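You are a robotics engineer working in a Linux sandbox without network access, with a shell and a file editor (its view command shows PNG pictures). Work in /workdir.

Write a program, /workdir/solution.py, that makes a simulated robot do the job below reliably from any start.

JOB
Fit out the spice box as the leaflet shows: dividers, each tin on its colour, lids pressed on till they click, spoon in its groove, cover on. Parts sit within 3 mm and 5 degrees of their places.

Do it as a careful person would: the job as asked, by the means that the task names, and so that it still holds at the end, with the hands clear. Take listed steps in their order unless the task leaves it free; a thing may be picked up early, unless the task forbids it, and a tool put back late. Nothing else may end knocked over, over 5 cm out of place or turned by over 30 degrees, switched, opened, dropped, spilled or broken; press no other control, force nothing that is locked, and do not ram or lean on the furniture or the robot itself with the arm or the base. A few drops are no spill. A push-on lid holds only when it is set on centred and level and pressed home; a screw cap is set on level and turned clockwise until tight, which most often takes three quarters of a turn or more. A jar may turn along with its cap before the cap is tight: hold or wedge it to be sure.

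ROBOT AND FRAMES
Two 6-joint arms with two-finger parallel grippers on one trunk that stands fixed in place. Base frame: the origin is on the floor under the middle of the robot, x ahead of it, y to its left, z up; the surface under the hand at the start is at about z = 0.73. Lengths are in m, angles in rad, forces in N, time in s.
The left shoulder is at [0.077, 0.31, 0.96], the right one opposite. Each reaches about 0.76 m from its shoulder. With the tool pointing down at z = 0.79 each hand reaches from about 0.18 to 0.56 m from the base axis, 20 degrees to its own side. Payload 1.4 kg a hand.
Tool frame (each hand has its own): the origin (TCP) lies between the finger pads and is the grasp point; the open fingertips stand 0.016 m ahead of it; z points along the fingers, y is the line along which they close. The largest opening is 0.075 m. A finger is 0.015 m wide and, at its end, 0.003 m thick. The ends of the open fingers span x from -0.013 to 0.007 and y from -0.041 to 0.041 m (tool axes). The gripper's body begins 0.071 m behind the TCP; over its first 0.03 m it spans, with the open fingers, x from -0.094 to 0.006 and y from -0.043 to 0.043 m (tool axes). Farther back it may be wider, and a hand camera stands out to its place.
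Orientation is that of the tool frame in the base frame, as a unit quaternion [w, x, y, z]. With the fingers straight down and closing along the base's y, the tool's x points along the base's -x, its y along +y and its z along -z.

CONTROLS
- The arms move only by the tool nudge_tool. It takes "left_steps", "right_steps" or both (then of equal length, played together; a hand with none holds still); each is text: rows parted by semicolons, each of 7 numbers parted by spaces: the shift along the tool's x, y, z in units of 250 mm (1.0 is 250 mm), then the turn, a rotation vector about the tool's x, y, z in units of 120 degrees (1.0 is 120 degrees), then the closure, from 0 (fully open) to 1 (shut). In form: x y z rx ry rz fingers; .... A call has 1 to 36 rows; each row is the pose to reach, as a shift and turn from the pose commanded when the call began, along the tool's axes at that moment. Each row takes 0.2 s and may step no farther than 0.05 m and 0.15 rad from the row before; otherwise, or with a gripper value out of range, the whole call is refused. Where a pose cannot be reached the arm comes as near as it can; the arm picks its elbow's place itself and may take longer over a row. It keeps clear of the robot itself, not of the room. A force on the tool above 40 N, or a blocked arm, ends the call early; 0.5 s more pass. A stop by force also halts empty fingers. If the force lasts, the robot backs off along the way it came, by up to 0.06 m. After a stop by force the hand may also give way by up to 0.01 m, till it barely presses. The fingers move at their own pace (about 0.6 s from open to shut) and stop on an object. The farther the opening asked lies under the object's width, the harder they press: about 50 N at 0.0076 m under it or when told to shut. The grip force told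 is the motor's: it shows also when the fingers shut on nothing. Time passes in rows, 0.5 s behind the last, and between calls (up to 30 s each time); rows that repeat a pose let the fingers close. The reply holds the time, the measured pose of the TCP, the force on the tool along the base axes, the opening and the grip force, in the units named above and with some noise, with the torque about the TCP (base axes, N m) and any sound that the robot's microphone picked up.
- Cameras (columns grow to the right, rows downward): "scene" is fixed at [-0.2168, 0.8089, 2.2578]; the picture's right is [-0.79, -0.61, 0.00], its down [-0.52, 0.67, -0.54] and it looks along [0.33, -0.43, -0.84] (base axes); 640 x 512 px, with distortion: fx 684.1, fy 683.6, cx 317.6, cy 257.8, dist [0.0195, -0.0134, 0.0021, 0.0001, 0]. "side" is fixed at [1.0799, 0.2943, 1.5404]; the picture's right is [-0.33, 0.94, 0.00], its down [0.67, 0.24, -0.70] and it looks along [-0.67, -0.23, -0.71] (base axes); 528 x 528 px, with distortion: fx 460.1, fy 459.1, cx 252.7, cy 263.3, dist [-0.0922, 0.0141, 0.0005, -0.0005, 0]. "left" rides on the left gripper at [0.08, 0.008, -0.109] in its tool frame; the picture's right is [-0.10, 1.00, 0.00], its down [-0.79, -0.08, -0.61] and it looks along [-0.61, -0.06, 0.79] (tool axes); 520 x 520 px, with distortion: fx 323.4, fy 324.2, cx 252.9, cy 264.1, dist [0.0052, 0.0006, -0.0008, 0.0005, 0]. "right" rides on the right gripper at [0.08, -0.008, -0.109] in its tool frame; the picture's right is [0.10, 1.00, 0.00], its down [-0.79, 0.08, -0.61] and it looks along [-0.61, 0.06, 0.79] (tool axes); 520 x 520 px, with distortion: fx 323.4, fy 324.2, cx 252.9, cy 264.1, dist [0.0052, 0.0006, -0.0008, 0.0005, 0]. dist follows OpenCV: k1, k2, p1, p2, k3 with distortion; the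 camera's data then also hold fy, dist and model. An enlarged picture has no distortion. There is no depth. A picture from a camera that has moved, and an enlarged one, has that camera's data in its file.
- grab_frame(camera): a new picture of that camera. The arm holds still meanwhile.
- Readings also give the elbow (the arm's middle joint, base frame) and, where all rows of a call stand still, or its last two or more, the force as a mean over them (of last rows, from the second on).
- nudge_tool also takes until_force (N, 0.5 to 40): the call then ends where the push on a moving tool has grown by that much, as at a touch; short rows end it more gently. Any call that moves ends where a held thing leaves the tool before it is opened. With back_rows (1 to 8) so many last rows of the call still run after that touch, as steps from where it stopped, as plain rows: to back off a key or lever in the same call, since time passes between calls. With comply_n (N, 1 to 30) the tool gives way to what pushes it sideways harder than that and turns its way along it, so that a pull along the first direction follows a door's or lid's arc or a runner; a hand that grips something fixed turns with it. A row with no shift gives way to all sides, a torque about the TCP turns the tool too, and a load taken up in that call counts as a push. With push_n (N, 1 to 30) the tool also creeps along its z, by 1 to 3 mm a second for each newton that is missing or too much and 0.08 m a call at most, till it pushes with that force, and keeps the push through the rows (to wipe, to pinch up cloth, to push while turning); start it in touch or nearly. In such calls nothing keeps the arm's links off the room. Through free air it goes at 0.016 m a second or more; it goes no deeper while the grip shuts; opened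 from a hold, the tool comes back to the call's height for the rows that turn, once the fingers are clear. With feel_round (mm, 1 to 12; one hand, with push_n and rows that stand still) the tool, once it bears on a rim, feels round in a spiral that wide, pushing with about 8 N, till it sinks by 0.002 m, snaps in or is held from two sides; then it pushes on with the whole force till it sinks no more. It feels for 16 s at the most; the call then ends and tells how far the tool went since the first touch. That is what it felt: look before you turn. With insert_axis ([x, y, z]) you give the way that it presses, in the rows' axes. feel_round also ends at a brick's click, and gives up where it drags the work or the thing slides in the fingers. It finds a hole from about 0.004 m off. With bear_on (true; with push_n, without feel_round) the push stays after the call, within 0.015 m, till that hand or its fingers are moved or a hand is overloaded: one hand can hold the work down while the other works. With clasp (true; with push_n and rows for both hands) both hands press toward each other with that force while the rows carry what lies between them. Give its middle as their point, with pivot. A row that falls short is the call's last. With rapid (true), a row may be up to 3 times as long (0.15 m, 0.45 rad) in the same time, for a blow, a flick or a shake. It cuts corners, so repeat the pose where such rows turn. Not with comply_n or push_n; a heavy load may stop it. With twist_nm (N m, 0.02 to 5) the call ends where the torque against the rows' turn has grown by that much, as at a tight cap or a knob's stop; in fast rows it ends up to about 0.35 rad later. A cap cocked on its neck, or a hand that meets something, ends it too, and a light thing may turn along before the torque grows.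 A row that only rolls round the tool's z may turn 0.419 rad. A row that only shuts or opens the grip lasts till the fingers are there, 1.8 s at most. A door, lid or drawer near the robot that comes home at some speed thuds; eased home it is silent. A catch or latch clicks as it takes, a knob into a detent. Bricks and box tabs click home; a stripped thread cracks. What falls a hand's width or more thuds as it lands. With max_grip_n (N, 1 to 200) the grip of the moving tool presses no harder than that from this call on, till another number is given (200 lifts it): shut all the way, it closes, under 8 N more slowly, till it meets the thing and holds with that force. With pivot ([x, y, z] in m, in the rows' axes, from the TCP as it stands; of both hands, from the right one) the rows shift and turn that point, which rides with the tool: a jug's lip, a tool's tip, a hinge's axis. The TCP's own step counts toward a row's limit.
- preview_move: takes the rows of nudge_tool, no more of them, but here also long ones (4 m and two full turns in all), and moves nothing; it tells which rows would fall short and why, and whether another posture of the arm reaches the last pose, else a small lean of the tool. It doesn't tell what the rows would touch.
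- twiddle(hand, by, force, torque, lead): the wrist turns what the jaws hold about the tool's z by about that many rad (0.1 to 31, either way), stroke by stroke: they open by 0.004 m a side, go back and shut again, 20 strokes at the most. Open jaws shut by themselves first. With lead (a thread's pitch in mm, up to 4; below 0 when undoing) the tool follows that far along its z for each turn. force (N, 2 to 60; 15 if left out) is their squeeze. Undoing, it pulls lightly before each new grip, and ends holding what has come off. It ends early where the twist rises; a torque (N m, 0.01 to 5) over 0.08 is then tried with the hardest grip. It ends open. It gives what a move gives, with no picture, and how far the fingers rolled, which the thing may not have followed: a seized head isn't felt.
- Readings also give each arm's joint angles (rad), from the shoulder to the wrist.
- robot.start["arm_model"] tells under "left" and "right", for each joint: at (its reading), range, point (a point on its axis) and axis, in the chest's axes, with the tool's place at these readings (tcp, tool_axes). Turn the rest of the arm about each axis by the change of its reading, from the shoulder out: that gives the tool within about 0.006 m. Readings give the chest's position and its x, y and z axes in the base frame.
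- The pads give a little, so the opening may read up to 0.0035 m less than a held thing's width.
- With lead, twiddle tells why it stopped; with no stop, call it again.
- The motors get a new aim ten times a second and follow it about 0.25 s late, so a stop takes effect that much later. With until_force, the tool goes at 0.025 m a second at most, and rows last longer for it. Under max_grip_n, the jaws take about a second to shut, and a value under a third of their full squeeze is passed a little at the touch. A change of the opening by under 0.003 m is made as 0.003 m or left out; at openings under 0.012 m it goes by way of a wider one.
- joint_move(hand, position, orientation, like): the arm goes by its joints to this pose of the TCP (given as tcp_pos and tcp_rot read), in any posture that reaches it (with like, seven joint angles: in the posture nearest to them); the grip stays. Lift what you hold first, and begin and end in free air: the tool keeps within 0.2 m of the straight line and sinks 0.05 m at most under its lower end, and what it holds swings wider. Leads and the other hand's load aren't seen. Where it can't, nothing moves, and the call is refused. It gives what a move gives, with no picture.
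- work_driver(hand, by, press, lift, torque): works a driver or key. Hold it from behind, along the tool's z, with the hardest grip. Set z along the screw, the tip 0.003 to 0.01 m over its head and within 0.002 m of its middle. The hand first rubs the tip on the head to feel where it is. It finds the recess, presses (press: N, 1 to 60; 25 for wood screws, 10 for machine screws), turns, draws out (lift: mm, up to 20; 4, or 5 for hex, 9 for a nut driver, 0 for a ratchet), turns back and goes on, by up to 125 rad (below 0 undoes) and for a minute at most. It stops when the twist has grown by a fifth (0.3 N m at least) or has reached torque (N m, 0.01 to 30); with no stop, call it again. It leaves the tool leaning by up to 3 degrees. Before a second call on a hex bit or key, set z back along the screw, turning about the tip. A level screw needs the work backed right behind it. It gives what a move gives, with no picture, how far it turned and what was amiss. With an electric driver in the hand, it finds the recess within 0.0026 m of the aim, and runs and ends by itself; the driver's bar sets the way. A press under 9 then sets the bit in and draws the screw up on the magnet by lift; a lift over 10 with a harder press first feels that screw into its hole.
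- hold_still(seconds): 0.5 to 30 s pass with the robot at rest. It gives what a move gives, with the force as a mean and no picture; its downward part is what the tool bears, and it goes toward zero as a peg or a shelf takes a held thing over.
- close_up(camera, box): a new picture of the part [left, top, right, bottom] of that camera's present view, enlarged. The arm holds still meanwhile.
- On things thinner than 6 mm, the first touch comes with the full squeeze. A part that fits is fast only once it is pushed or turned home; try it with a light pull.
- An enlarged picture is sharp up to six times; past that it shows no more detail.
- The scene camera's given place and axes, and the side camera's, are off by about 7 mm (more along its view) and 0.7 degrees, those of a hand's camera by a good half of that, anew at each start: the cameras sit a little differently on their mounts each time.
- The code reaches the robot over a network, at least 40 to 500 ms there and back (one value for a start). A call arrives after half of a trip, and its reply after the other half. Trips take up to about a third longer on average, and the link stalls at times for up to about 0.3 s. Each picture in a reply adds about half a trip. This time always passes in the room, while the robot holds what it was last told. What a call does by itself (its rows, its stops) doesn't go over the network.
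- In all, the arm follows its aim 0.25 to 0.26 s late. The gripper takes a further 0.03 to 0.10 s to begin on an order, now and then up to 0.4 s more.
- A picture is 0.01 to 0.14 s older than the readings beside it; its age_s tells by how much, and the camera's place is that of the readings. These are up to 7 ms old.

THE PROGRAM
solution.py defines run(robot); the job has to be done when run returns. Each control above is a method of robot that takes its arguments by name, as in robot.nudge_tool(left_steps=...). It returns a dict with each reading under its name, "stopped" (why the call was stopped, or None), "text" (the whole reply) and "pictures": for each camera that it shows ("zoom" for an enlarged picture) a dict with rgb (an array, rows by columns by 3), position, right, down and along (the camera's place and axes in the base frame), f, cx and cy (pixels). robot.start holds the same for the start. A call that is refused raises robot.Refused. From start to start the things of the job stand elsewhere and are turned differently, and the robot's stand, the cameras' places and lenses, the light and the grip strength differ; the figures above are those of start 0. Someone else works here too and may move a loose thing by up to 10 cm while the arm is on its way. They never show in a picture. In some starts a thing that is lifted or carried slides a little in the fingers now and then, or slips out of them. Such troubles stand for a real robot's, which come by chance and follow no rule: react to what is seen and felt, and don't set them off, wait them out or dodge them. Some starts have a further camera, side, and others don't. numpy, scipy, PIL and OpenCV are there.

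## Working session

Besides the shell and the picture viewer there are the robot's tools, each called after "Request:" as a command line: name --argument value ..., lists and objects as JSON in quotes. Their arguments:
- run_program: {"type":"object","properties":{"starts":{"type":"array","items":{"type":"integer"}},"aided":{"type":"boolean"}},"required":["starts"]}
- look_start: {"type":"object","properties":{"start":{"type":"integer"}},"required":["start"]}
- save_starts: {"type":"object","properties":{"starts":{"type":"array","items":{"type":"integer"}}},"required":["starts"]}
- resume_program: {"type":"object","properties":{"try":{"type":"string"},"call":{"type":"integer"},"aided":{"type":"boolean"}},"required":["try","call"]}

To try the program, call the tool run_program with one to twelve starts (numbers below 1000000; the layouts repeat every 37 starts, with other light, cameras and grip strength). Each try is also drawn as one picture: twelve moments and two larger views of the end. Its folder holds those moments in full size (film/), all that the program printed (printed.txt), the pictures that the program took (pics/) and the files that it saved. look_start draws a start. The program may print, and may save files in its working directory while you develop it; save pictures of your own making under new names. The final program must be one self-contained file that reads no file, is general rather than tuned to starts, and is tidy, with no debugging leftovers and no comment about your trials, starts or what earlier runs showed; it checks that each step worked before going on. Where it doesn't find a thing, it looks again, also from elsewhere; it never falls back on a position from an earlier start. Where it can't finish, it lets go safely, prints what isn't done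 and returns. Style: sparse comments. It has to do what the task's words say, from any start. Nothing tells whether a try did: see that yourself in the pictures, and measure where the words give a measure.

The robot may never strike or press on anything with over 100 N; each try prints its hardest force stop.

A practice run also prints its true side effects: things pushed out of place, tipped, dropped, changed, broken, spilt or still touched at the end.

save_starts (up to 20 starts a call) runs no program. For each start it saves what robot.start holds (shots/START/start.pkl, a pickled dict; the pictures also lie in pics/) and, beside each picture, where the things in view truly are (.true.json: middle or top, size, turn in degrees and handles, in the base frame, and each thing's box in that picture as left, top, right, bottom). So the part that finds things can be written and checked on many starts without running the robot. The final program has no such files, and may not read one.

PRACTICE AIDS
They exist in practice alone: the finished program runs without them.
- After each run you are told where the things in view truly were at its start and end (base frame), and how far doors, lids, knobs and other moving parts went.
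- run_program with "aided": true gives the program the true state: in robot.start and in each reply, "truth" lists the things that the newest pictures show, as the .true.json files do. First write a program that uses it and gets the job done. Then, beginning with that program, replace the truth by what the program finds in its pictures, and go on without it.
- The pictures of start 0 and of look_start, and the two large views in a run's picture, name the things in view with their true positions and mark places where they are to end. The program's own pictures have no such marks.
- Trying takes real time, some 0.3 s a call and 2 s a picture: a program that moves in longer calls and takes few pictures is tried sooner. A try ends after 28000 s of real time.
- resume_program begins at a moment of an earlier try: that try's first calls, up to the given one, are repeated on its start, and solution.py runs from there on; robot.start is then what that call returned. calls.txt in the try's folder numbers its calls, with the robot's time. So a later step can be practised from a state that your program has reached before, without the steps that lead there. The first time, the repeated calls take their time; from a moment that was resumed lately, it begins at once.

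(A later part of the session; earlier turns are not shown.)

```bash
cd /workdir; cat src/job.py
```

```text
from calib import *  #dev
from grasps import *  #dev
from plan0 import *  #dev
from devkit import mm, note, snap  #dev

SAFE = TABLE + 0.17
RELAY = 1.2
RIM = 0.007
# The upward force that the motors' friction shows when the hand has come down through free air.
FRICTION = 2.5
FINE = (0.002, 0.0012, 0.0008)
# How far the box may be from where a picture should have it: the spread, and the range to search.
ELSEWHERE = [0.01, 0.01, 0.004, 0.012, 0.012, 0.05], [0.01, 0.01, 0, 0, 0, 0.05]
NUDGED = [0.004, 0.004, 0.0004, 0.003, 0.003, 0.03], [0.006, 0.006, 0, 0, 0, 0.04]
ASKEW = [0.01, 0.01, 0.01, 0.01, 0.01, 0.02], [0.012, 0.012, 0, 0, 0, 0.02]
STEADY = [0.001, 0.001, 0.0015, 0.003, 0.003, 0.003], [0.003, 0.003, 0.003, 0, 0, 0]
# The same for a thing in the pinch, from where it last lay there.
FIRM = {"divider": ([0.0004, 0.0003, 0.0004, 0.004, 0.03, 0.003], [0.001, 0, 0.001, 0, 0.06, 0]),
        "spoon": ([0.001, 0.0003, 0.001, 0.2, 0.06, 0.003], [0.003, 0, 0.0018, 0, 0.08, 0])}
LOOSE = [0.004, 0.0006, 0.004, 0.006, 0.06, 0.005], [0.003, 0, 0.0048, 0, 0.08, 0]
ROLLED = [0.004, 0.0006, 0.002, 0.2, 0.06, 0.005], [0.008, 0, 0.003, 0, 0.08, 0]


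def aloft(T):
    """T, moved up to the safe height and out from the robot's plate."""
    return frame(np.maximum(T[:3, 3], [0.25, -1, SAFE]), T[:3, :3])


def seated(X, gap=0.0055):
    """Whether the cover, at this pose from its seat, is down over the box's lip all round."""
    return apply(X, np.insert(oblong(-0.099, 0.099, -0.088, 0.088), 2, 0, 1))[:, 2].max() < gap


class Job:
    def __init__(self, robot):
        self.link = Link(robot)
        self.arms = [Arm(self.link, name) for name in ("left", "right")]
        self.world = World()
        self.bare = np.zeros((0, 2))
        self.trip = None
        for thing in self.world.parts:
            thing.grasps = grasps_for(thing)

    def other(self, arm):
        return self.arms[arm is self.arms[0]]

    # Looking round

    def survey(self):
        """Look over the table with both hands, learn the arms' errors from the box, and find the things."""
        world, views, sightings = self.world, [], []

        def look(arm):
            view = arm.look()
            views.append(view)
            fit = sight_box(view)
            if fit:
                sightings.append((view, inv(view.T) @ fit.T, fit.info))
            return view

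        def adjust():
            if not sightings:
                raise Trouble("the box was not found")
            view, seen, _ = max(sightings, key=lambda s: s[2][2, 2])
            T = view.T @ seen
            world.box.put(calibrate(self.arms, sightings, flat(*T[:2, 3], TABLE + FLOOR, yaw_of(T)))[0])
            for view in views:
                view.arm.place(view)

        def tour(arm, poses):
            seen = []
            for T in poses:
                try:
                    arm.move(T, rest=3)
                    seen.append(look(arm))
                except Trouble:
                    arm.slide(UP * 0.02)
                    arm.sync()
            return seen

        for arm in self.arms:
            find_mount(arm, [look(arm)])
        with contextlib.suppress(Trouble):
            self.arms[1].move(park_pose(self.arms[1]))
        for arm in self.arms:
            arm.closure = 1.0
            tour(arm, [survey_pose(arm, *pose) for pose in SURVEY[arm.name]])
            adjust()
            arm.closure = 0.0
            find_mount(arm, tour(arm, calibration_poses(arm, world.box.T[:3, 3], 4)))
            self.park(arm)
        adjust()
        world.find_room(views)
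        plan = Plan(views)
        for thing in [world.cover, world.rack, *sorted(world.tins, key=lambda t: t.colour == "black"),
                      *world.lids, world.spoon]:
            world.locate(thing, plan)
        note("survey", [f"{t.name[:3]}{t.sure * 100:.0f}" for t in world.things if hasattr(t, "sure")])  #dev
        self.bare = plan.bare()

    def find(self, thing):
        """Look for a thing anew: first round where it was last, then all over the table."""
        world, views = self.world, []
        centres = SEARCH if thing.last is None else [thing.last[:2, 3], *SEARCH]
        for k, centre in enumerate(np.insert(centres, 2, TABLE + 0.015, 1)):
            arm = self.nearest_arm(centre)
            arm.closure, arm.skew, pair = 1.0, np.eye(4), []
            self.park(self.other(arm))
            for T in lookouts(world, arm, centre):
                self.travel(arm, T)
                pair.append(arm.look())
            views += pair
            near = k == 0 and thing.last is not None
            area = np.repeat(centre[:2], 2) + [-0.14, 0.14, -0.14, 0.14] if near else AREA
            sure = world.locate(thing, Plan(views, area)) if pair and thing.pattern else 0
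            world.tried, first = [], sure  #dev
            if pair and thing in world.parts and (near or sure < 0.4):
                sure = world.hunt(thing, pair, centre) or sure * (sure > 0.3)
                self.hunted(thing, pair, centre)  #dev
            note(" find", thing.name, k, len(views), "%.2f %.2f" % (first, sure), thing.astray, "c", self.link.robot.count())  #dev
            if sure:
                return
            thing.put(None)
        thing.tries += 5
        raise Trouble(f"the {thing.name} was not found")

    def hunted(self, thing, views, centre):  #dev
        import pickle  #dev
        for score, worth, gap, T, fits in self.world.tried: note("   guess %.2f %.2f gap %.0f" % (score, worth, gap * 1e3), (T[:3, 3] - UP * TABLE) * 1e3, "tilt %.0f" % np.degrees(np.arccos(T[2, 2])), *["%.2f/%d" % (f.support, f.count) for f in fits])  #dev
        if self.world.tried: snap(self, max(self.world.tried, key=lambda t: t[1])[4])  #dev
        pickle.dump((self.link.robot.count(), self.world.things.index(thing), centre, thing.last, [(v.T, v.tool, v.opening, v.blocked.astype(bool)) for v in views], [t.T for t in self.world.things]), open("hunt.pkl", "ab"))  #dev

    # Moving about

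    def park(self, arm):
        """Take an arm out of the way; what it holds stays upright."""
        arm.skew, T = np.eye(4), park_pose(arm)
        if arm.holding:
            now = arm.true(arm.aim)
            turn = np.arctan2(*(T[:2, 3] - arm.chain.base)[::-1]) - np.arctan2(*(now[:2, 3] - arm.chain.base)[::-1])
            T = arm.nearest(frame(T[:3, 3] + [0.03, 0, -0.05], rot(UP * turn) @ now[:3, :3]))
        if np.linalg.norm(arm.true(arm.aim)[:3, 3] - T[:3, 3]) > 0.02:
            self.travel(arm, T)

    def watch(self, trip):
        """Have the idle arm look at the box from its own side, and not along a divider."""
        arm, centre, seat = self.other(trip.arm), trip.box.T[:3, 3], trip.box.T @ trip.seat
        T, aside = (watch_pose(arm, eye, centre) for eye in WATCH[arm.name])
        usual, other = (abs(unit(eye[:2] - seat[:2, 3]) @ seat[:2, 1]) for eye in WATCH[arm.name])
        free = np.linalg.norm(aside[:2, 3] - centre[:2]) > 0.2 and self.world.headroom(aside) > 0.03
        if trip.thing.kind == "divider" and usual < min(0.4, other - 0.1) and free and arm.reaches(aside, 0.05):
            T = aside
            note("  watch aside %.2f %.2f" % (usual, other))  #dev
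        if np.linalg.norm(untwist(inv(arm.true(arm.aim)) @ T)) > 0.08:
            arm.closure, arm.skew = 0.0, np.eye(4)
            self.travel(arm, T)

    def travel(self, arm, T):
        """To T by way of the safe height, round the leaflet."""
        start = arm.true(arm.aim)
        path = arm.route(start, T)
        if np.linalg.norm(T[:2, 3] - start[:2, 3]) > 0.04 or np.linalg.norm(untwist(inv(start) @ T)[3:]) > 0.3:
            A, B = (arm.nearest(aloft(P)) for P in (start, T))
            level = arm.route(A, B)
            for pull in (0.0, 0.04, 0.08, 0.12, 0.16):
                bow = np.sin(np.pi * np.arange(1, len(level)) / len(level)) ** 0.5
                path = [arm.nearest(aloft(flat(-pull * b, 0) @ P)) for b, P in zip(bow, level[:-1])] + [B]
                if min(self.world.headroom(P) for P in path) > min(0.015, *map(self.world.headroom, (A, B))) - 0.002:
                    break
            path = arm.route(start, A) + path + arm.route(B, T)
        arm.follow(path + [T] * 2)
        arm.sync()
        if np.linalg.norm(arm.pose()[:3, 3] - T[:3, 3]) > 0.025:
            raise Trouble(f"the {arm.name} arm does not get to its place")

    # Planning

    def efforts(self, thing, T, tight, before=(None, None)):
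        return [efforts(self.world, arm, thing, thing.grasps, T, tight, b) for arm, b in zip(self.arms, before)]

    def cheapest(self, thing, picks, places, care=1.0):
        return min((Trip(arm, thing, thing.grasps, a, b, care) for arm, a, b in zip(self.arms, picks, places)),
                   key=lambda t: t.cost)

    def nearest_arm(self, point):
        return min((arm for arm in self.arms if not arm.holding), key=lambda a: np.linalg.norm(a.chain.base - point[:2]))

    def plan(self, thing, errand=None):
        """The next trip: to the thing's seat or its errand, or to a spot on the table from where that is easier."""
        world, box = self.world, self.world.box
        inside = thing.kind != "cover" and np.linalg.norm(world.offset(thing)[:3, 3]) < 0.009
        picks, places = self.efforts(thing, thing.T, inside), self.efforts(thing, box.T @ thing.seat, True)
        if errand:
            places = [[best_stroke(world, arm, errand, g.T)[:2] if g.T[0, 3] < -0.05 and g.T[0, 2] > 0.6 else (np.inf, None)
                       for g in thing.grasps] for arm in self.arms]
        trip = self.cheapest(thing, picks, picks if inside else places)
        if thing.astray and thing.kind in ("tin", "lid") and thing.T[2, 2] < 0.9:
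            righting = self.righting(thing)
            if righting.cost + RELAY < trip.cost:
                return righting
        trip.final, trip.inside, trip.errand, total = True, inside, errand, trip.cost
        if total > RELAY + 0.2 and thing.kind != "divider" and not inside:
            for spot in self.spots(thing):
                rest = RELAY + self.cheapest(thing, self.efforts(thing, spot, False, places), places).cost
                if rest < total:
                    first = self.cheapest(thing, picks, self.efforts(thing, spot, True, picks), 0.4)
                    if first.cost + rest < total:
                        trip, total = first, first.cost + rest
        far = not np.isfinite(total) or trip.grasp.lean > 0.6 and thing.tries > 3
        if thing.kind == "lid" and far and not inside and not world.spoon.done:
            if world.spoon.T is None:
                self.find(world.spoon)
            with contextlib.suppress(Trouble):
                return self.plan(world.spoon, thing)
        if not np.isfinite(trip.cost):
            world.lose(world.rack if thing in world.rack.riders else thing)
            raise Trouble(f"the {thing.name} is out of reach")
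        turn = yaw_of(inv(box.T @ thing.seat) @ trip.target)
        if len(thing.symmetry) < 3:
            turn = min(thing.symmetry, key=lambda yaw: abs(wrap(yaw - turn)))
        trip.box, trip.seat = box, thing.seat @ flat(0, 0, 0, turn)
        return trip

    def righting(self, thing):
        """The trip that stands a toppled thing up again on the table."""
        grasps, trips = righting_grasps(thing), []
        for arm in self.arms:
            picks = efforts(self.world, arm, thing, grasps, thing.T, False)
            trips += [Trip(arm, thing, grasps, picks, efforts(self.world, arm, thing, grasps, spot, True, picks))
                      for spot in self.spots(thing) or [flat(*thing.T[:2, 3], TABLE)]]
        return min(trips, key=lambda trip: trip.cost)

    def spots(self, thing):
        """Free places on the table where a thing can be put down, handy for both arms."""
        world = self.world
        xy = lattice((0.2, -0.25), (0.55, 0.45), 0.01)
        bare = cKDTree(self.bare)
        xy = xy[[bare.query(p + disc(thing.radius + 0.006, 0.008))[0].max() < 0.005 for p in xy]]
        gap = world.distance(np.column_stack([xy, np.full(len(xy), TABLE + 0.004)]), world.others(thing))
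        xy, chosen = xy[gap > thing.radius + 0.02], []
        for wish in ((0.33, 0.02), (0.38, -0.06), (0.33, 0.12), (0.42, 0.0)) if len(xy) else ():
            p = xy[np.argmin(np.linalg.norm(xy - wish, axis=1))]
            if all(np.linalg.norm(p - c) > 0.02 for c in chosen):
                chosen.append(p)
        return [flat(*p, TABLE, yaw) for p in chosen for yaw in (turns(6) if len(thing.symmetry) < 3 else [0])]

    def pair_lids(self):
        """Give each tin the lid that is easiest to bring to it."""
        world = self.world
        seats = [tin.seat @ flat(0, 0, NECK) for tin in world.tins]
        places = [self.efforts(world.lids[0], world.box.T @ seat, True) for seat in seats]
        costs = np.zeros((len(seats), len(seats)))
        for i, lid in enumerate(world.lids):
            if lid.T is not None:
                picks = self.efforts(lid, lid.T, False)
                costs[i] = [min(self.cheapest(lid, picks, p).cost, 4) for p in places]
        for lid, k in zip(world.lids, linear_sum_assignment(costs)[1]):
            lid.tin, lid.seat, lid.name = world.tins[k], seats[k], f"lid of the {world.tins[k].name}"
        world.parts[9:15] = sorted(world.lids, key=lambda lid: 1 if lid.T is None else lid.T[0, 3])

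    # Taking and leaving

    def sight(self, trip, within, views=()):
        """Place anew the thing that the hand is about to take; returns the tool's pose for the grasp."""
        world, thing = self.world, trip.thing
        view, turn = trip.arm.look(), inv(thing.stand(thing.T)) @ trip.source
        if thing in world.rack.riders and within > 0.01:
            fit = world.fit(world.rack, world.rack.T, view, 0.02)
            note(" rack %.2f/%d" % (fit.support, fit.count), mm(untwist(inv(world.rack.T) @ fit.T)))  #dev
            if fit.support < 0.5:
                raise Missing(world.rack)
            world.rack.put(fit.T)
        if thing.kind == "divider":
            fit = Fit([view], thing.shape, thing.T, [0.002, 0.001, 0.0005, 0.003, 0.002, 0.005],
                      world.around(thing, thing.T), [0.003, 0.002, 0, 0, 0, 0], (0.002, 0.001))
        elif views:
            fit = world.fit(thing, thing.T, view, 0.018)
            note(" one %.2f/%d" % (fit.support, fit.count), mm(untwist(inv(thing.T) @ fit.T)))  #dev
            fit = Fit([view, *views], thing.shape, upright(fit.T, True), [0.01, 0.01, 0.01, 0.2, 0.2, 0.1],
                      world.around(thing, thing.T), [0.01, 0, 0.013, 0, 0.27, 0])
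        else:
            fit = world.fit(thing, thing.T, view, within)
        note(" seen %.2f/%d" % (fit.support, fit.count), mm(untwist(inv(thing.T) @ fit.T)), "z %.1f" % ((fit.T[2, 3] - TABLE) * 1e3), "c", self.link.robot.count())  #dev
        snap(self, [fit])  #dev
        if fit.support > (0.3 if thing.kind == "divider" else 0.4):
            thing.put(fit.T)
< truncated lines 287-506 >
...upport, fit.count), mm(untwist(trip.grasp.T @ trip.held)), "|" + self.said, "| F", trip.arm.reading("wrist_force")[2], "c", self.link.robot.count())  #dev
        self.record(trip, "obs", X, fit)  #dev
        return X

    def record(self, trip, tag, X, fit):  #dev
        import pickle  #dev
        pickle.dump((tag, self.link.robot.count(), trip.thing.name, trip.arm.name, trip.seat, X, self.world.box.T, fit.support, [(v.T, v.tool) for v in trip.views], {t.name: (inv(self.world.box.T) @ t.T, t.done) for t in self.world.box.load()[1:]}), open("rec.pkl", "ab"))  #dev

    def refit(self, trip, thing):
        """Place anew a thing that stands level in the box."""
        world = self.world
        scene = world.scene(thing, thing.tin)
        if trip.arm.holding:
            scene.append((trip.thing.shape, trip.views[0].tool @ trip.held))
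        fit = Fit(trip.views, thing.shape, thing.T, [0.002, 0.002, 0.0001, 0.001, 0.001, 0.001], scene,
                  [0.003, 0.003, 0, 0, 0, 0], FINE, 0.03)
        if fit.count > 40 and fit.support > 0.45:
            world.stow(thing, frame(np.r_[fit.T[:2, 3], thing.T[2, 3]], thing.T[:3, :3]))
        self.said += " %.2f/%d:%.1f,%.1f" % (fit.support, fit.count, *(world.offset(thing)[:2, 3] * 1000))  #dev

    def check(self, trip):
        """See where the thing has come to rest, and whether the tins still stand in their places."""
        world, thing = self.world, trip.thing
        if thing is world.cover:
            X = self.see_cover(trip)
            world.stow(thing, world.box.T @ trip.seat @ X)
            thing.done = seated(X, 0.003) and world.placed(thing)
            return
        guess = inv(world.box.T) @ thing.T
        views = self.views(trip)
        fit = Fit(views, thing.shape, world.box.T @ guess,
                  [0.005, 0.005, 0.005, 0.03, 0.03, 0.05 if len(thing.symmetry) < 3 else 0.001],
                  world.scene(thing), [0.004, 0.004, 0.004, 0, 0, 0], FINE, 0.03)
        X = inv(world.box.T @ trip.seat) @ fit.T
        snap(self, self.debug + [fit])  #dev
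        note("  rests", mm(untwist(X)), "| %.2f/%d" % (fit.support, fit.count), "|" + self.said, "c", self.link.robot.count())  #dev
        self.record(trip, "rests", X, fit)  #dev
        if fit.support < 0.25:
            raise Missing(thing)
        level = X[2, 3] < 0.002 and tilt_of(X) < 0.06
        thing.fast = thing.fast and X[2, 3] < 0.004
        world.stow(thing, world.box.T @ trip.seat @ (flat(*X[:2, 3], 0, yaw_of(X)) if level else X))
        self.said = "   self/others"  #dev
        if level:
            self.refit(trip, thing)
        thing.done = level and world.placed(thing) and (thing.kind != "lid" or thing.fast)
        for tin in world.tins:
            top = tin.load()[-1]
            if top.done and top is not thing and tin is not thing.tin:
                self.refit(trip, top)
                top.done = world.placed(top)
        note(self.said)  #dev

    # Setting things in

    def hover(self, trip, height):
        if not trip.inside:
            self.travel(trip.arm, trip.arm.nearest(trip.goal(height)))
        self.watch(trip)
        trip.bias = np.zeros(3)
        return self.observe(trip, True)

    def sway(self, trip, X, rows, sizes):
        """Bring the held thing slowly toward a pose from its seat, while the wrist sways it."""
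        arm = trip.arm
        way = untwist(inv(arm.aim) @ arm.order(trip.goal(0, frame(trip.bias) @ X)))
        arm.wiggle([arm.aim @ twist(way * min(1, k / (rows - 4))) for k in range(1, rows + 1)],
                   trip.held[:3, 3], trip.box.T @ trip.seat, sizes)
        return self.observe(trip)

    def lower(self, trip, X, rows=14, sizes=(0.003, 0.003, 0.012)):
        """Sway down to a pose in free air, and learn how far the arm trails."""
        seen = self.sway(trip, X, rows, sizes)
        trip.bias -= [0.7, 0.7, 0.9] * np.clip(seen[:3, 3] - X[:3, 3], -0.006, 0.006)
        trip.bias = np.clip(trip.bias, [-0.008, -0.008, -0.005], 0.008)
        return seen

    def settle(self, trip, X):
        """From X, bring the held thing or the fingertips onto its seat or just over it, as near the middle as may be."""
        for attempt in range(7):
            least = max(-apply(inv(trip.held), FINGER[2:5])[:, 2].min(), 0)
            gap = X[2, 3] - least
            near = np.hypot(*X[:2, 3]) < 0.0013 + 0.0002 * attempt and abs(yaw_of(X)) < 0.04
            if gap < 0.002 and near or gap > 0.007 and attempt > 1 or attempt == 6:
                break
            if gap < 0.005:
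                trip.arm.slide(UP * (trip.goal(least + 0.006)[2, 3] - trip.arm.true(trip.arm.aim)[2, 3]), 0.003)
            X = self.lower(trip, flat(0, 0, least + 0.0004))
        if gap > 0.004:
            raise Trouble(f"the {trip.thing.name} does not go down onto its seat")

    def set_divider(self, trip):
        """Feel for the slots with the divider's foot, then shake it down."""
        arm, half, bias, stalls = trip.arm, trip.thing.radius, np.zeros(3), 0
        X = self.hover(trip, 0.05)
        if not trip.inside:
            arm.descend(trip.goal(0.031), 0.012)
            X = self.observe(trip)
        for step in range(14):
            target, foot, height = trip.box.T @ trip.seat, trip.held[:3, 3], X[2, 3]
            ends = height + half * X[2, 0] * np.array([-1, 1])
            if ends.max() < 0.0012 or stalls and height < 0.004:
                return
            if stalls > 1:
                break
            entered = ends.max() < 0.0268 and (abs(X[1, 3]) < 0.003 or height < 0.02)
            if entered:
                way = untwist(inv(arm.aim) @ arm.order(trip.goal(max(height - 0.012, -0.005))))
                arm.wiggle([arm.aim @ twist(way * min(1, k / 9)) for k in range(1, 13)], foot, target, [0.002, 0.002, 0.012])
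            else:
                bias -= 0.6 * np.r_[X[:2, 3], yaw_of(X)]
                pitch = np.clip(untwist(X)[4], -0.02, 0.02) * (ends.min() < 0.0265)
                T = trip.goal(0.029 - half * abs(pitch), flat(*bias[:2], 0, bias[2]) @ frame(R=rot([0, pitch, 0])))
                arm.wiggle([arm.order(raised(arm.lag(T), -0.007 * min(1, k / 24))) for k in range(1, 31)],
                           foot, target, [0.0025, 0.005, 0.026])
            X = self.observe(trip)
            stalls += entered and height - X[2, 3] < 0.002
        raise Trouble(f"the {trip.thing.name} does not go into its slots")

    def set_tin(self, trip):
        X = self.hover(trip, 0.06)
        if not trip.inside:
            self.lower(trip, flat(0, 0, 0.036))
            X = self.lower(trip, flat(0, 0, 0.008), 18)
        self.settle(trip, X)

    def hook(self, trip):
        """Tip the lid a little, so that its low edge finds its way round the tin's neck."""
        arm, tin, seat = trip.arm, trip.thing.tin, trip.box.T @ trip.seat
        inward = np.r_[seat[:2, :2].T @ unit(arm.chain.base - seat[:2, 3]), 0]
        tilt = frame(R=rot(0.07 * np.cross(UP, inward)))
        for attempt in range(5):
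            self.refit(trip, tin)
            note("   tin", self.said.split()[-1])  #dev
            over = flat(*(inv(trip.box.T @ trip.seat) @ tin.T)[:2, 3]) @ frame(0.0012 * inward) @ tilt
            arm.move(trip.goal(0.02, over), 0.01, 0)
            self.lower(trip, raised(over, 0.011), 14, (0.004, 0.004, 0))
            X = self.sway(trip, raised(over, 0.003), 28, (0.004, 0.004, 0))
            if X[2, 3] < RIM - 0.0014:
                return
            arm.slide(UP * 0.025)
            self.observe(trip)
        raise Trouble(f"the {trip.thing.name} does not go on")

    def press(self, trip, limit):
        """Press straight down on the held thing until it clicks, then ease off."""
        arm, force = trip.arm, 0
        rest = arm.aim
        for more in (10, 7, 4, 3, 3, 3, 3, 3):
            arm.send([arm.pressing(rest, trip.held[:3, 3], force + more * k / 6) for k in range(1, 7)])
            force += more
            note("  push", force, arm.reading("wrist_force"), self.link.sounds)  #dev
            if self.clicked() or np.linalg.norm(arm.reading("wrist_force")) > limit:
                break
        arm.send([arm.pressing(rest, trip.held[:3, 3], f) for f in np.linspace(force, 0, 12)])

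    def clicked(self):
        return "snap" in self.link.sounds or "click" in self.link.sounds

    def pull(self, trip):
        """Lift the lid a little, and see whether its tin comes along."""
        tin = trip.thing.tin
        self.lower(trip, flat(0, 0, 0.011))
        lid = trip.views[0].tool @ trip.held
        scene = self.world.scene(tin) + [(trip.thing.shape, lid)]
        along, left = (Fit(trip.views, tin.shape, T, [0.002, 0.002, 0.0005, 0.01, 0.01, 0.001], scene,
                           [0.003, 0.003, 0, 0, 0, 0], (0.001, 0.0008), 0.03) for T in (lid @ flat(0, 0, -NECK), tin.T))
        note("   pull %.2f/%d %.2f/%d" % (along.support, along.count, left.support, left.count))  #dev
        return along.support > left.support

    def set_lid(self, trip):
        lid = trip.thing
        X = self.hover(trip, 0.04)
        self.link.sounds = ""
        if X[2, 3] > RIM - 0.0014 and not lid.fast:
            self.hook(trip)
        for limit in () if lid.fast else (28, 32):
            if not self.clicked():
                self.sway(trip, flat(0, 0, 0.001), 16, (0.004, 0.004, 0))
                self.press(trip, limit)
        lid.fast = lid.fast or self.clicked() or self.pull(trip)
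        if not lid.fast:
            raise Trouble(f"the {lid.name} does not click")
        self.settle(trip, self.observe(trip))

    def set_spoon(self, trip):
        X = self.hover(trip, 0.06)
        if not trip.inside:
            self.lower(trip, flat(0, 0, 0.026))
            X = self.lower(trip, flat(0, 0, 0.012))
        self.settle(trip, X)

    def set_cover(self, trip):
        """Hook one corner of the cover over the box's lip, draw it against the lip, and let the rest down."""
        arm, box = trip.arm, self.world.box
        if np.linalg.norm(arm.pose()[:2, 3] - box.T[:2, 3]) < 0.15:
            self.park(arm)
        self.watch(trip)
        self.said, self.debug = "", []  #dev
        view = self.overview(trip)
        self.align(view, self.see_box(trip, view, ASKEW[0], ASKEW[1]), True)
        self.hover(trip, 0.06)
        self.see_box(trip, trip.views[0], [0.001] * 3 + [0.002] * 3, None)
        note("  box", self.said)  #dev
        for corner in np.array([[1, 1, 0], [-1, 1, 0]] * 2) @ trip.seat[:3, :3]:
            tilt = frame(R=rot(0.06 * np.cross(UP, corner)))
            for height in (0.042, 0.026):
                self.lower(trip, frame(0.003 * corner + UP * height) @ tilt)
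            for height in (0.0085, 0.005, 0.002):
                X = self.sway(trip, frame(0.003 * corner + UP * height) @ tilt, 14, (0.002, 0.002, 0.008))
                if apply(X, corner * [0.0995, 0.08775, 0])[2] < 0.0045:
                    break
            self.sway(trip, frame(-0.006 * corner + UP * height) @ tilt, 14, (0.002, 0.002, 0.012))
            X = self.sway(trip, frame(-0.005 * corner + UP * 0.001), 30, (0.002, 0.002, 0.015))
            if not seated(X):
                X = self.sway(trip, frame(-0.002 * corner - UP * 0.001), 20, (0.004, 0.004, 0.02))
            if seated(X):
                return
            arm.slide(UP * 0.03)
            self.observe(trip)
        raise Trouble("the cover does not go on")

    # The job

    def step(self, thing):
        """One trip with a thing, or the rest of it."""
        world = self.world
        for lost in (world.box, world.rack if thing in world.rack.riders else thing):
            if lost.T is None and not (lost is thing and self.holding()):
                self.find(lost)
        if not self.holding():
            self.trip = None
            self.trip = trip = self.plan(thing)
            note(trip.thing.name, trip.arm.name, "inside" if trip.inside else "rake" if trip.errand else "final" if trip.final else "relay", "cost %.2f lean %.0f" % (trip.cost, np.degrees(trip.grasp.lean)), "bend %.2f %.2f" % tuple(trip.arm.chain.bend(trip.arm.posture(T @ trip.grasp.T)) for T in (trip.source, trip.target)), "t", self.link.last["t"], "call", self.link.robot.count())  #dev
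            self.pick(trip)
        trip, thing = self.trip, self.trip.thing
        if trip.errand:
            return self.rake(trip)
        if not trip.final:
            return self.put_down(trip)
        if trip.faults > 2 and not (trip.inside or thing.fast or thing.kind == "divider"):
            return self.shed(trip)
        getattr(self, "set_" + thing.kind)(trip)
        self.let_go(trip)
        self.check(trip)

    def holding(self):
        return any(arm.holding for arm in self.arms)

    def recover(self, trouble):
        """Draw the working hand back after something has gone wrong."""
        trip = self.trip
        if isinstance(trouble, Missing):
            self.world.lose(trouble.thing)
        if trip is None:
            return
        arm = trip.arm
        trip.faults += 1
        if not arm.holding:
            self.world.mishaps.append(trip.source @ trip.grasp.T)
        if arm.holding and arm.reading("opening") < arm.holding:
            trip.thing.put(arm.pose() @ trip.held)
            self.world.lose(trip.thing)
            arm.holding = 0
        for _ in range(4) if not trip.inside or not arm.holding else ():
            try:
                arm.slide(UP * np.clip(TABLE + 0.13 - arm.pose()[2, 3], 0.002, 0.1), 0.005)
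                return arm.sync()
            except Trouble:
                continue

    def leave(self):
        """Set down whatever is still held, and take both hands clear."""
        if self.holding():
            with contextlib.suppress(Trouble):
                self.shed(self.trip)
        for arm in self.arms:
            with contextlib.suppress(Trouble):
                self.park(arm)

    def work(self):
        world = self.world
        try:
            if world.box.tries: raise StopIteration  #dev
            world.box.tries = 1  #dev
            self.draw_box()
        except StopIteration: pass  #dev
        except Trouble as trouble:
            self.recover(trouble)
        while world.todo():
            thing = world.todo()[0]
            if self.holding():
                thing = self.trip.thing
            if thing.kind == "lid" and thing.tin is None:
                self.pair_lids()
            thing.tries += 1
            if thing.tries > 14:
                raise Trouble(f"the {thing.name} could not be put in its place")
            try:
                self.step(thing)
            except Trouble as trouble:
                note("TROUBLE", trouble, "c", self.link.robot.count())  #dev
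                self.recover(trouble)
                if thing.kind == "lid" and self.trip is None:
                    world.parts[9:15] = sorted(world.parts[9:15], key=lambda lid: lid is thing)
            self.after(thing)  #dev
```

```bash
cd /workdir; sed -n 280,510p src/job.py
```

```text
                      world.around(thing, thing.T), [0.01, 0, 0.013, 0, 0.27, 0])
        else:
            fit = world.fit(thing, thing.T, view, within)
        note(" seen %.2f/%d" % (fit.support, fit.count), mm(untwist(inv(thing.T) @ fit.T)), "z %.1f" % ((fit.T[2, 3] - TABLE) * 1e3), "c", self.link.robot.count())  #dev
        snap(self, [fit])  #dev
        if fit.support > (0.3 if thing.kind == "divider" else 0.4):
            thing.put(fit.T)
        elif within > 0.01 or fit.sought > 25:
            raise Missing(world.rack if thing in world.rack.riders else thing)
        trip.source = thing.stand(thing.T) @ turn
        return trip.source @ trip.grasp.T

    def side_views(self, arm, T):
        """Pictures from both sides of the tool's pose T, which tell how high a thing lies."""
        views = []
        for side in (0.05, -0.05):
            P = raised(T @ flat(0, side), 0.03)
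            points, room = hand_points(0.02)
            if arm.reaches(P) and self.world.clearance(apply(P, points), room) > 0.01:
                self.travel(arm, P) if not views else arm.move(P, 0.02, 3)
                views.append(arm.look())
        return views

    def opening(self, trip, T):
        """The opening that leaves the fingers the most room, both to the thing and to what stands around."""
        def room(opening):
            P, margin = hand_points(round(opening, 4))
            outside = self.world.clearance(apply(T, P), margin, trip.thing) + 0.0015
            return min(outside, (opening - trip.grasp.width) / 2) + 0.05 * opening
        return max(np.linspace(trip.grasp.wide, trip.grasp.loose, 4), key=room)

    def approach(self, trip):
        """Bring the fingers to their place at the thing, looking twice on the way."""
        arm, T, mate = trip.arm, trip.source @ trip.grasp.T, self.other(trip.arm)
        if min(np.linalg.norm(mate.pose()[:2, 3] - P[:2, 3]) for P in (T, trip.target)) < 0.27 or mate.pose()[2, 3] < 0.96:
            self.park(mate)
        height = max(0.03, TABLE + 0.075 - T[2, 3])
        arm.closure, arm.skew = 1 - self.opening(trip, T) / OPEN, np.eye(4)
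        over = arm.nearest(raised(T, height))
        views = self.side_views(arm, over) if trip.thing.kind == "spoon" and not trip.inside else []
        arm.move(over, 0.02, 3) if views else self.travel(arm, over)
        arm.descend(raised(self.sight(trip, 0.012, views), -0.002), height - 0.006)
        T = self.sight(trip, 0.004)
        note(" down", "%.1f" % ((arm.pose() - T)[2, 3] * 1e3), arm.reading("wrist_force"))  #dev
        push = arm.reading("wrist_force")[2] - FRICTION
        if push > 2:
            high = apply(arm.pose(), TIP)[2] > max(apply(T, TIP)[2] + 0.003, TABLE + 0.008)
            if high and push > (5.5 if trip.thing.kind == "spoon" else 12):
                raise Trouble(f"a finger stands on something beside the {trip.thing.name}")
            arm.slide(UP * (0.005 + push / 2000), 0.002)
        n = self.link.robot.count()  #dev
        miss = arm.trim(T, [0, 0, 0.01], 0.0013 if trip.grasp.width else 0.002, np.inf if push > 2 else 0.0015)
        note(" trim", self.link.robot.count() - n, mm(miss))  #dev
        return T, miss

    def draw(self, arm, thing, hold):
        """Draw a thing nearer over the table, with the shut fingers or with what they hold."""
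        cost, T, legs = best_stroke(self.world, arm, thing, hold)
        note(" draw", thing.name, arm.name, "cost %.2f" % cost, "r %.3f" % arm.span(thing.T), None if legs is None else legs[-1] * 1e3)  #dev
        if not np.isfinite(cost):
            raise Trouble(f"the {thing.name} cannot be drawn nearer")
        trip = Trip(arm, thing, [Grasp(inv(thing.T) @ T)], [(cost, thing.T)], [(0, frame(legs[-1]) @ thing.T)])
        self.trip = self.trip or trip
        self.approach(trip)
        def peek(tag):  #dev
            if thing.kind != "lid": return  #dev
            view = arm.look(); fit = self.world.fit(thing, thing.T, view, 0.025); thing.put(thing.stand(fit.T))  #dev
            sp = Fit([view], self.world.spoon.shape, arm.pose() @ inv(hold), [1e-5] * 6); snap(self, [sp, fit])  #dev
            note("  peek", tag, "%.2f" % fit.support, "lid in spoon frame", (hold @ inv(arm.pose()) @ fit.T)[:3, 3] * 1e3, "moved", mm(untwist(inv(T0) @ fit.T)), "c", self.link.robot.count())  #dev
        T0 = thing.T; peek("down")  #dev
        start, tip, lead, way = arm.true(arm.aim), apply(arm.pose(), TIP), np.zeros(3), unit(legs[-1])
        for k, shift in enumerate([*legs, *[legs[-1]] * 3]):
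            arm.move(frame(shift + lead) @ start, 0.003, 0)
            miss = tip + shift - apply(arm.pose(), TIP)
            note("   miss", miss * 1e3, arm.reading("wrist_force"))  #dev
            if k >= len(legs) - 1 and miss @ way < 0.003:
                break
            lead += 0.7 * np.clip(miss, [-0.012, -0.012, -0.004], [0.012, 0.012, 0.004])
        thing.put(frame(legs[-1] * .85) @ thing.T); peek("end"); thing.put(T0)  #dev
        arm.move(frame(-0.005 * way) @ arm.pose(), rest=1)
        arm.move(raised(arm.pose(), 0.05), 0.008)
        thing.put(frame(legs[-1] - 0.008 * way) @ thing.T)
        self.world.lose(thing)

    def draw_box(self):
        """Draw the box a little nearer if it stands at the end of the arms' reach."""
        world, box = self.world, self.world.box
        places = [self.efforts(d, box.T @ d.seat, True) for d in world.dividers]
        if max(self.cheapest(d, p, p).cost for d, p in zip(world.dividers, places)) > 4:
            self.draw(self.nearest_arm(box.T[:3, 3]), box, np.eye(4))

    def rake(self, trip):
        """Rake a lid that lies out of reach nearer with the spoon, and put the spoon down again."""
        lid, trip.errand, trip.faults = trip.errand, None, 3
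        self.draw(trip.arm, lid, inv(trip.held))
        self.shed(trip)

    def pick(self, trip):
        world, arm, thing, grasp = self.world, trip.arm, trip.thing, trip.grasp
        T, miss = self.approach(trip)
        if np.hypot(*miss[:2]) > 0.005 or miss[2] < -0.008:
            raise Trouble(f"the fingers do not get to the {thing.name}")
        if thing.kind == "spoon" and (miss[2] < -0.0015 or apply(T, TIP)[2] < TABLE + 0.005):
            arm.slide(-UP * (0.003 + max(-miss[2], 0)), 0.001)
        trip.held = inv(arm.pose()) @ trip.source
        trip.held[1, 3] = 0
        arm.grip(0)
        note(" grip", arm.reading("opening"), arm.reading("grip_force"))  #dev
        if abs(arm.reading("opening") + 0.001 - grasp.width) > 0.0035:
            arm.grip(self.opening(trip, T))
            raise Missing(world.rack if thing in world.rack.riders else thing)
        if thing.kind in ("tin", "lid") and not (trip.inside or thing.astray):
            self.bare = np.vstack([self.bare, disc(0.035, 0.004) + thing.T[:2, 3]])
        world.take(thing)
        arm.holding = max(grasp.width - 0.005, 0.0015)
        if not trip.inside:
            arm.slide(UP * 0.02, 0.005)

    def let_go(self, trip):
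        arm, T = trip.arm, trip.arm.pose()
        trip.thing.put(T @ trip.held)
        arm.holding = 0
        arm.grip(self.opening(trip, T))
        arm.slide(UP * max(0.035, TABLE + 0.095 - T[2, 3]), 0.006)
        arm.sync()

    def put_down(self, trip):
        arm, thing = trip.arm, trip.thing
        goal, arm.skew = trip.target @ inv(trip.held), np.eye(4)
        self.travel(arm, arm.nearest(raised(goal, 0.055)))
        arm.descend(raised(goal, -0.004), 0.03)
        self.let_go(trip)
        thing.put(flat(*thing.T[:2, 3], TABLE, yaw_of(thing.T)))

    def shed(self, trip):
        """Put the held thing down on the table, where it was taken if there is no better spot."""
        ways = [(efforts(self.world, trip.arm, trip.thing, [trip.grasp], spot, True)[0]) for spot in self.spots(trip.thing)]
        trip.target = min(ways + [(9, trip.source)], key=lambda way: way[0])[1]
        self.put_down(trip)

    # Watching the work in the box

    def overview(self, trip):
        """A picture of the box from the hand that watches."""
        arm = trip.arm
        view = self.other(arm).zoom(apply(self.world.box.T, lattice((-0.105, -0.11, -0.01), (0.105, 0.075, 0.06), 0.1)))
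        for part in gripper_parts(arm.reading("opening")):
            view.block(apply(arm.pose(), part), 0.005)
        return view

    def see_box(self, trip, view, sigma, search):
        """The box's pose according to this view."""
        world, box = self.world, self.world.box
        fixed = [divider for divider in world.dividers if divider.done]
        scene = world.scene(box, *fixed)
        if trip.arm.holding:
            scene.append((trip.thing.shape, trip.arm.pose() @ trip.held))
        shape = Group([(box.shape, np.eye(4))] + [(divider.shape, divider.seat) for divider in fixed])
        fit = Fit([view], shape, box.T, sigma, scene, search)
        self.said += " %.2f/%d " % (fit.support, fit.count) + mm(untwist(inv(box.T) @ fit.T))  #dev
        self.debug.append(fit)  #dev
        if fit.support < 0.3:
            note(self.said); snap(self, self.debug)  #dev
            raise Missing(box)
        return fit.T

    def align(self, view, seen, lasting):
        """Set a view right in which the box was seen at this pose."""
        shift = self.world.box.T @ inv(seen)
        view.T, view.tool = shift @ view.T, shift @ view.tool
        if lasting:
            view.arm.skew = shift @ view.arm.skew

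    def views(self, trip, anew=False):
        """A picture from the working hand and one from the other, each set right by the box.

        At first the working hand tells where the box stands; after that the still one tells how it moves.
        """
        self.said, self.debug = "", []  #dev
        box, own, far = self.world.box, trip.arm.look(), self.overview(trip)
        first, second = (own, far) if anew else (far, own)
        seen = self.see_box(trip, first, *(ELSEWHERE if anew else NUDGED))
        box.put(upright(frame(np.r_[seen[:2, 3], box.T[2, 3]], seen[:3, :3])))
        self.align(first, seen, anew)
        self.align(second, self.see_box(trip, second, *(ASKEW if anew else STEADY)), True)
        trip.views = own, far
        return own, far

    def see_cover(self, trip):
        """The cover's pose from its seat; the box, which it hides, is taken to stand still."""
        arm, cover, view = trip.arm, trip.thing, self.overview(trip)
        T = arm.pose() @ trip.held if arm.holding else cover.T
        fit = max((Fit([view], cover.shape, T, [0.01] * 3 + [0.03] * 3, search=search)
                   for search in ([0.012, 0.012, 0, 0, 0, 0.03], [0.004, 0.004, 0.005, 0.05, 0.05, 0])), key=lambda f: f.count)
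        X = inv(self.world.box.T @ trip.seat) @ fit.T
        snap(self, [fit])  #dev
        note("  obs", mm(untwist(X)), "| %.2f/%d" % (fit.support, fit.count), mm(untwist(inv(T) @ fit.T)), "| F", arm.reading("wrist_force")[2], "c", self.link.robot.count())  #dev
        if fit.support < 0.5:
            raise Missing(cover)
        trip.held, trip.views = inv(arm.pose()) @ fit.T, [view]
        return X

    def observe(self, trip, anew=False):
        """The held thing's pose from its seat."""
        world, thing = self.world, trip.thing
        if thing is world.cover:
            return self.see_cover(trip)
        views = self.views(trip, anew)
        long, fits = len(thing.symmetry) < 3, []
        sigma, search = ROLLED if thing is world.spoon else LOOSE
        guesses = [(1.0, 0, *FIRM[thing.kind])] if long and not anew else []
        guesses += [(0.7 - 4 * abs(slip), slip, sigma, np.multiply(search, wide))
                    for slip, wide in [(0, 1), (0, 3)] + [(x, 2) for x in (0.012, -0.012, 0.024, -0.024, 0.036, -0.036) if long]]
        for worth, slip, sigma, search in guesses:
            tool = inv(trip.held @ flat(slip, 0))
            pinch = flat(*apply(tool, [0, 0, 0.007]), np.arctan2(-tool[0, 1], tool[1, 1]))
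            fit = Fit(views, thing.shape, views[0].tool @ inv(tool), sigma, world.scene(), search, FINE, 0.03, pinch)
            fits.append((fit.count * worth, fit))
            if fit.support > (0.65 if long else 0.55):
                break
        fit = max(fits, key=lambda found: found[0])[1]
        if thing is world.spoon:
            fit.T = thing.stand(fit.T)
        trip.held = inv(views[0].tool) @ fit.T
        X = inv(world.box.T @ trip.seat) @ fit.T
        snap(self, self.debug + [fit])  #dev
        note("  obs", mm(untwist(X)), "| %.2f/%d" % (fit.support, fit.count), mm(untwist(trip.grasp.T @ trip.held)), "|" + self.said, "| F", trip.arm.reading("wrist_force")[2], "c", self.link.robot.count())  #dev
        self.record(trip, "obs", X, fit)  #dev
        return X

    def record(self, trip, tag, X, fit):  #dev
```

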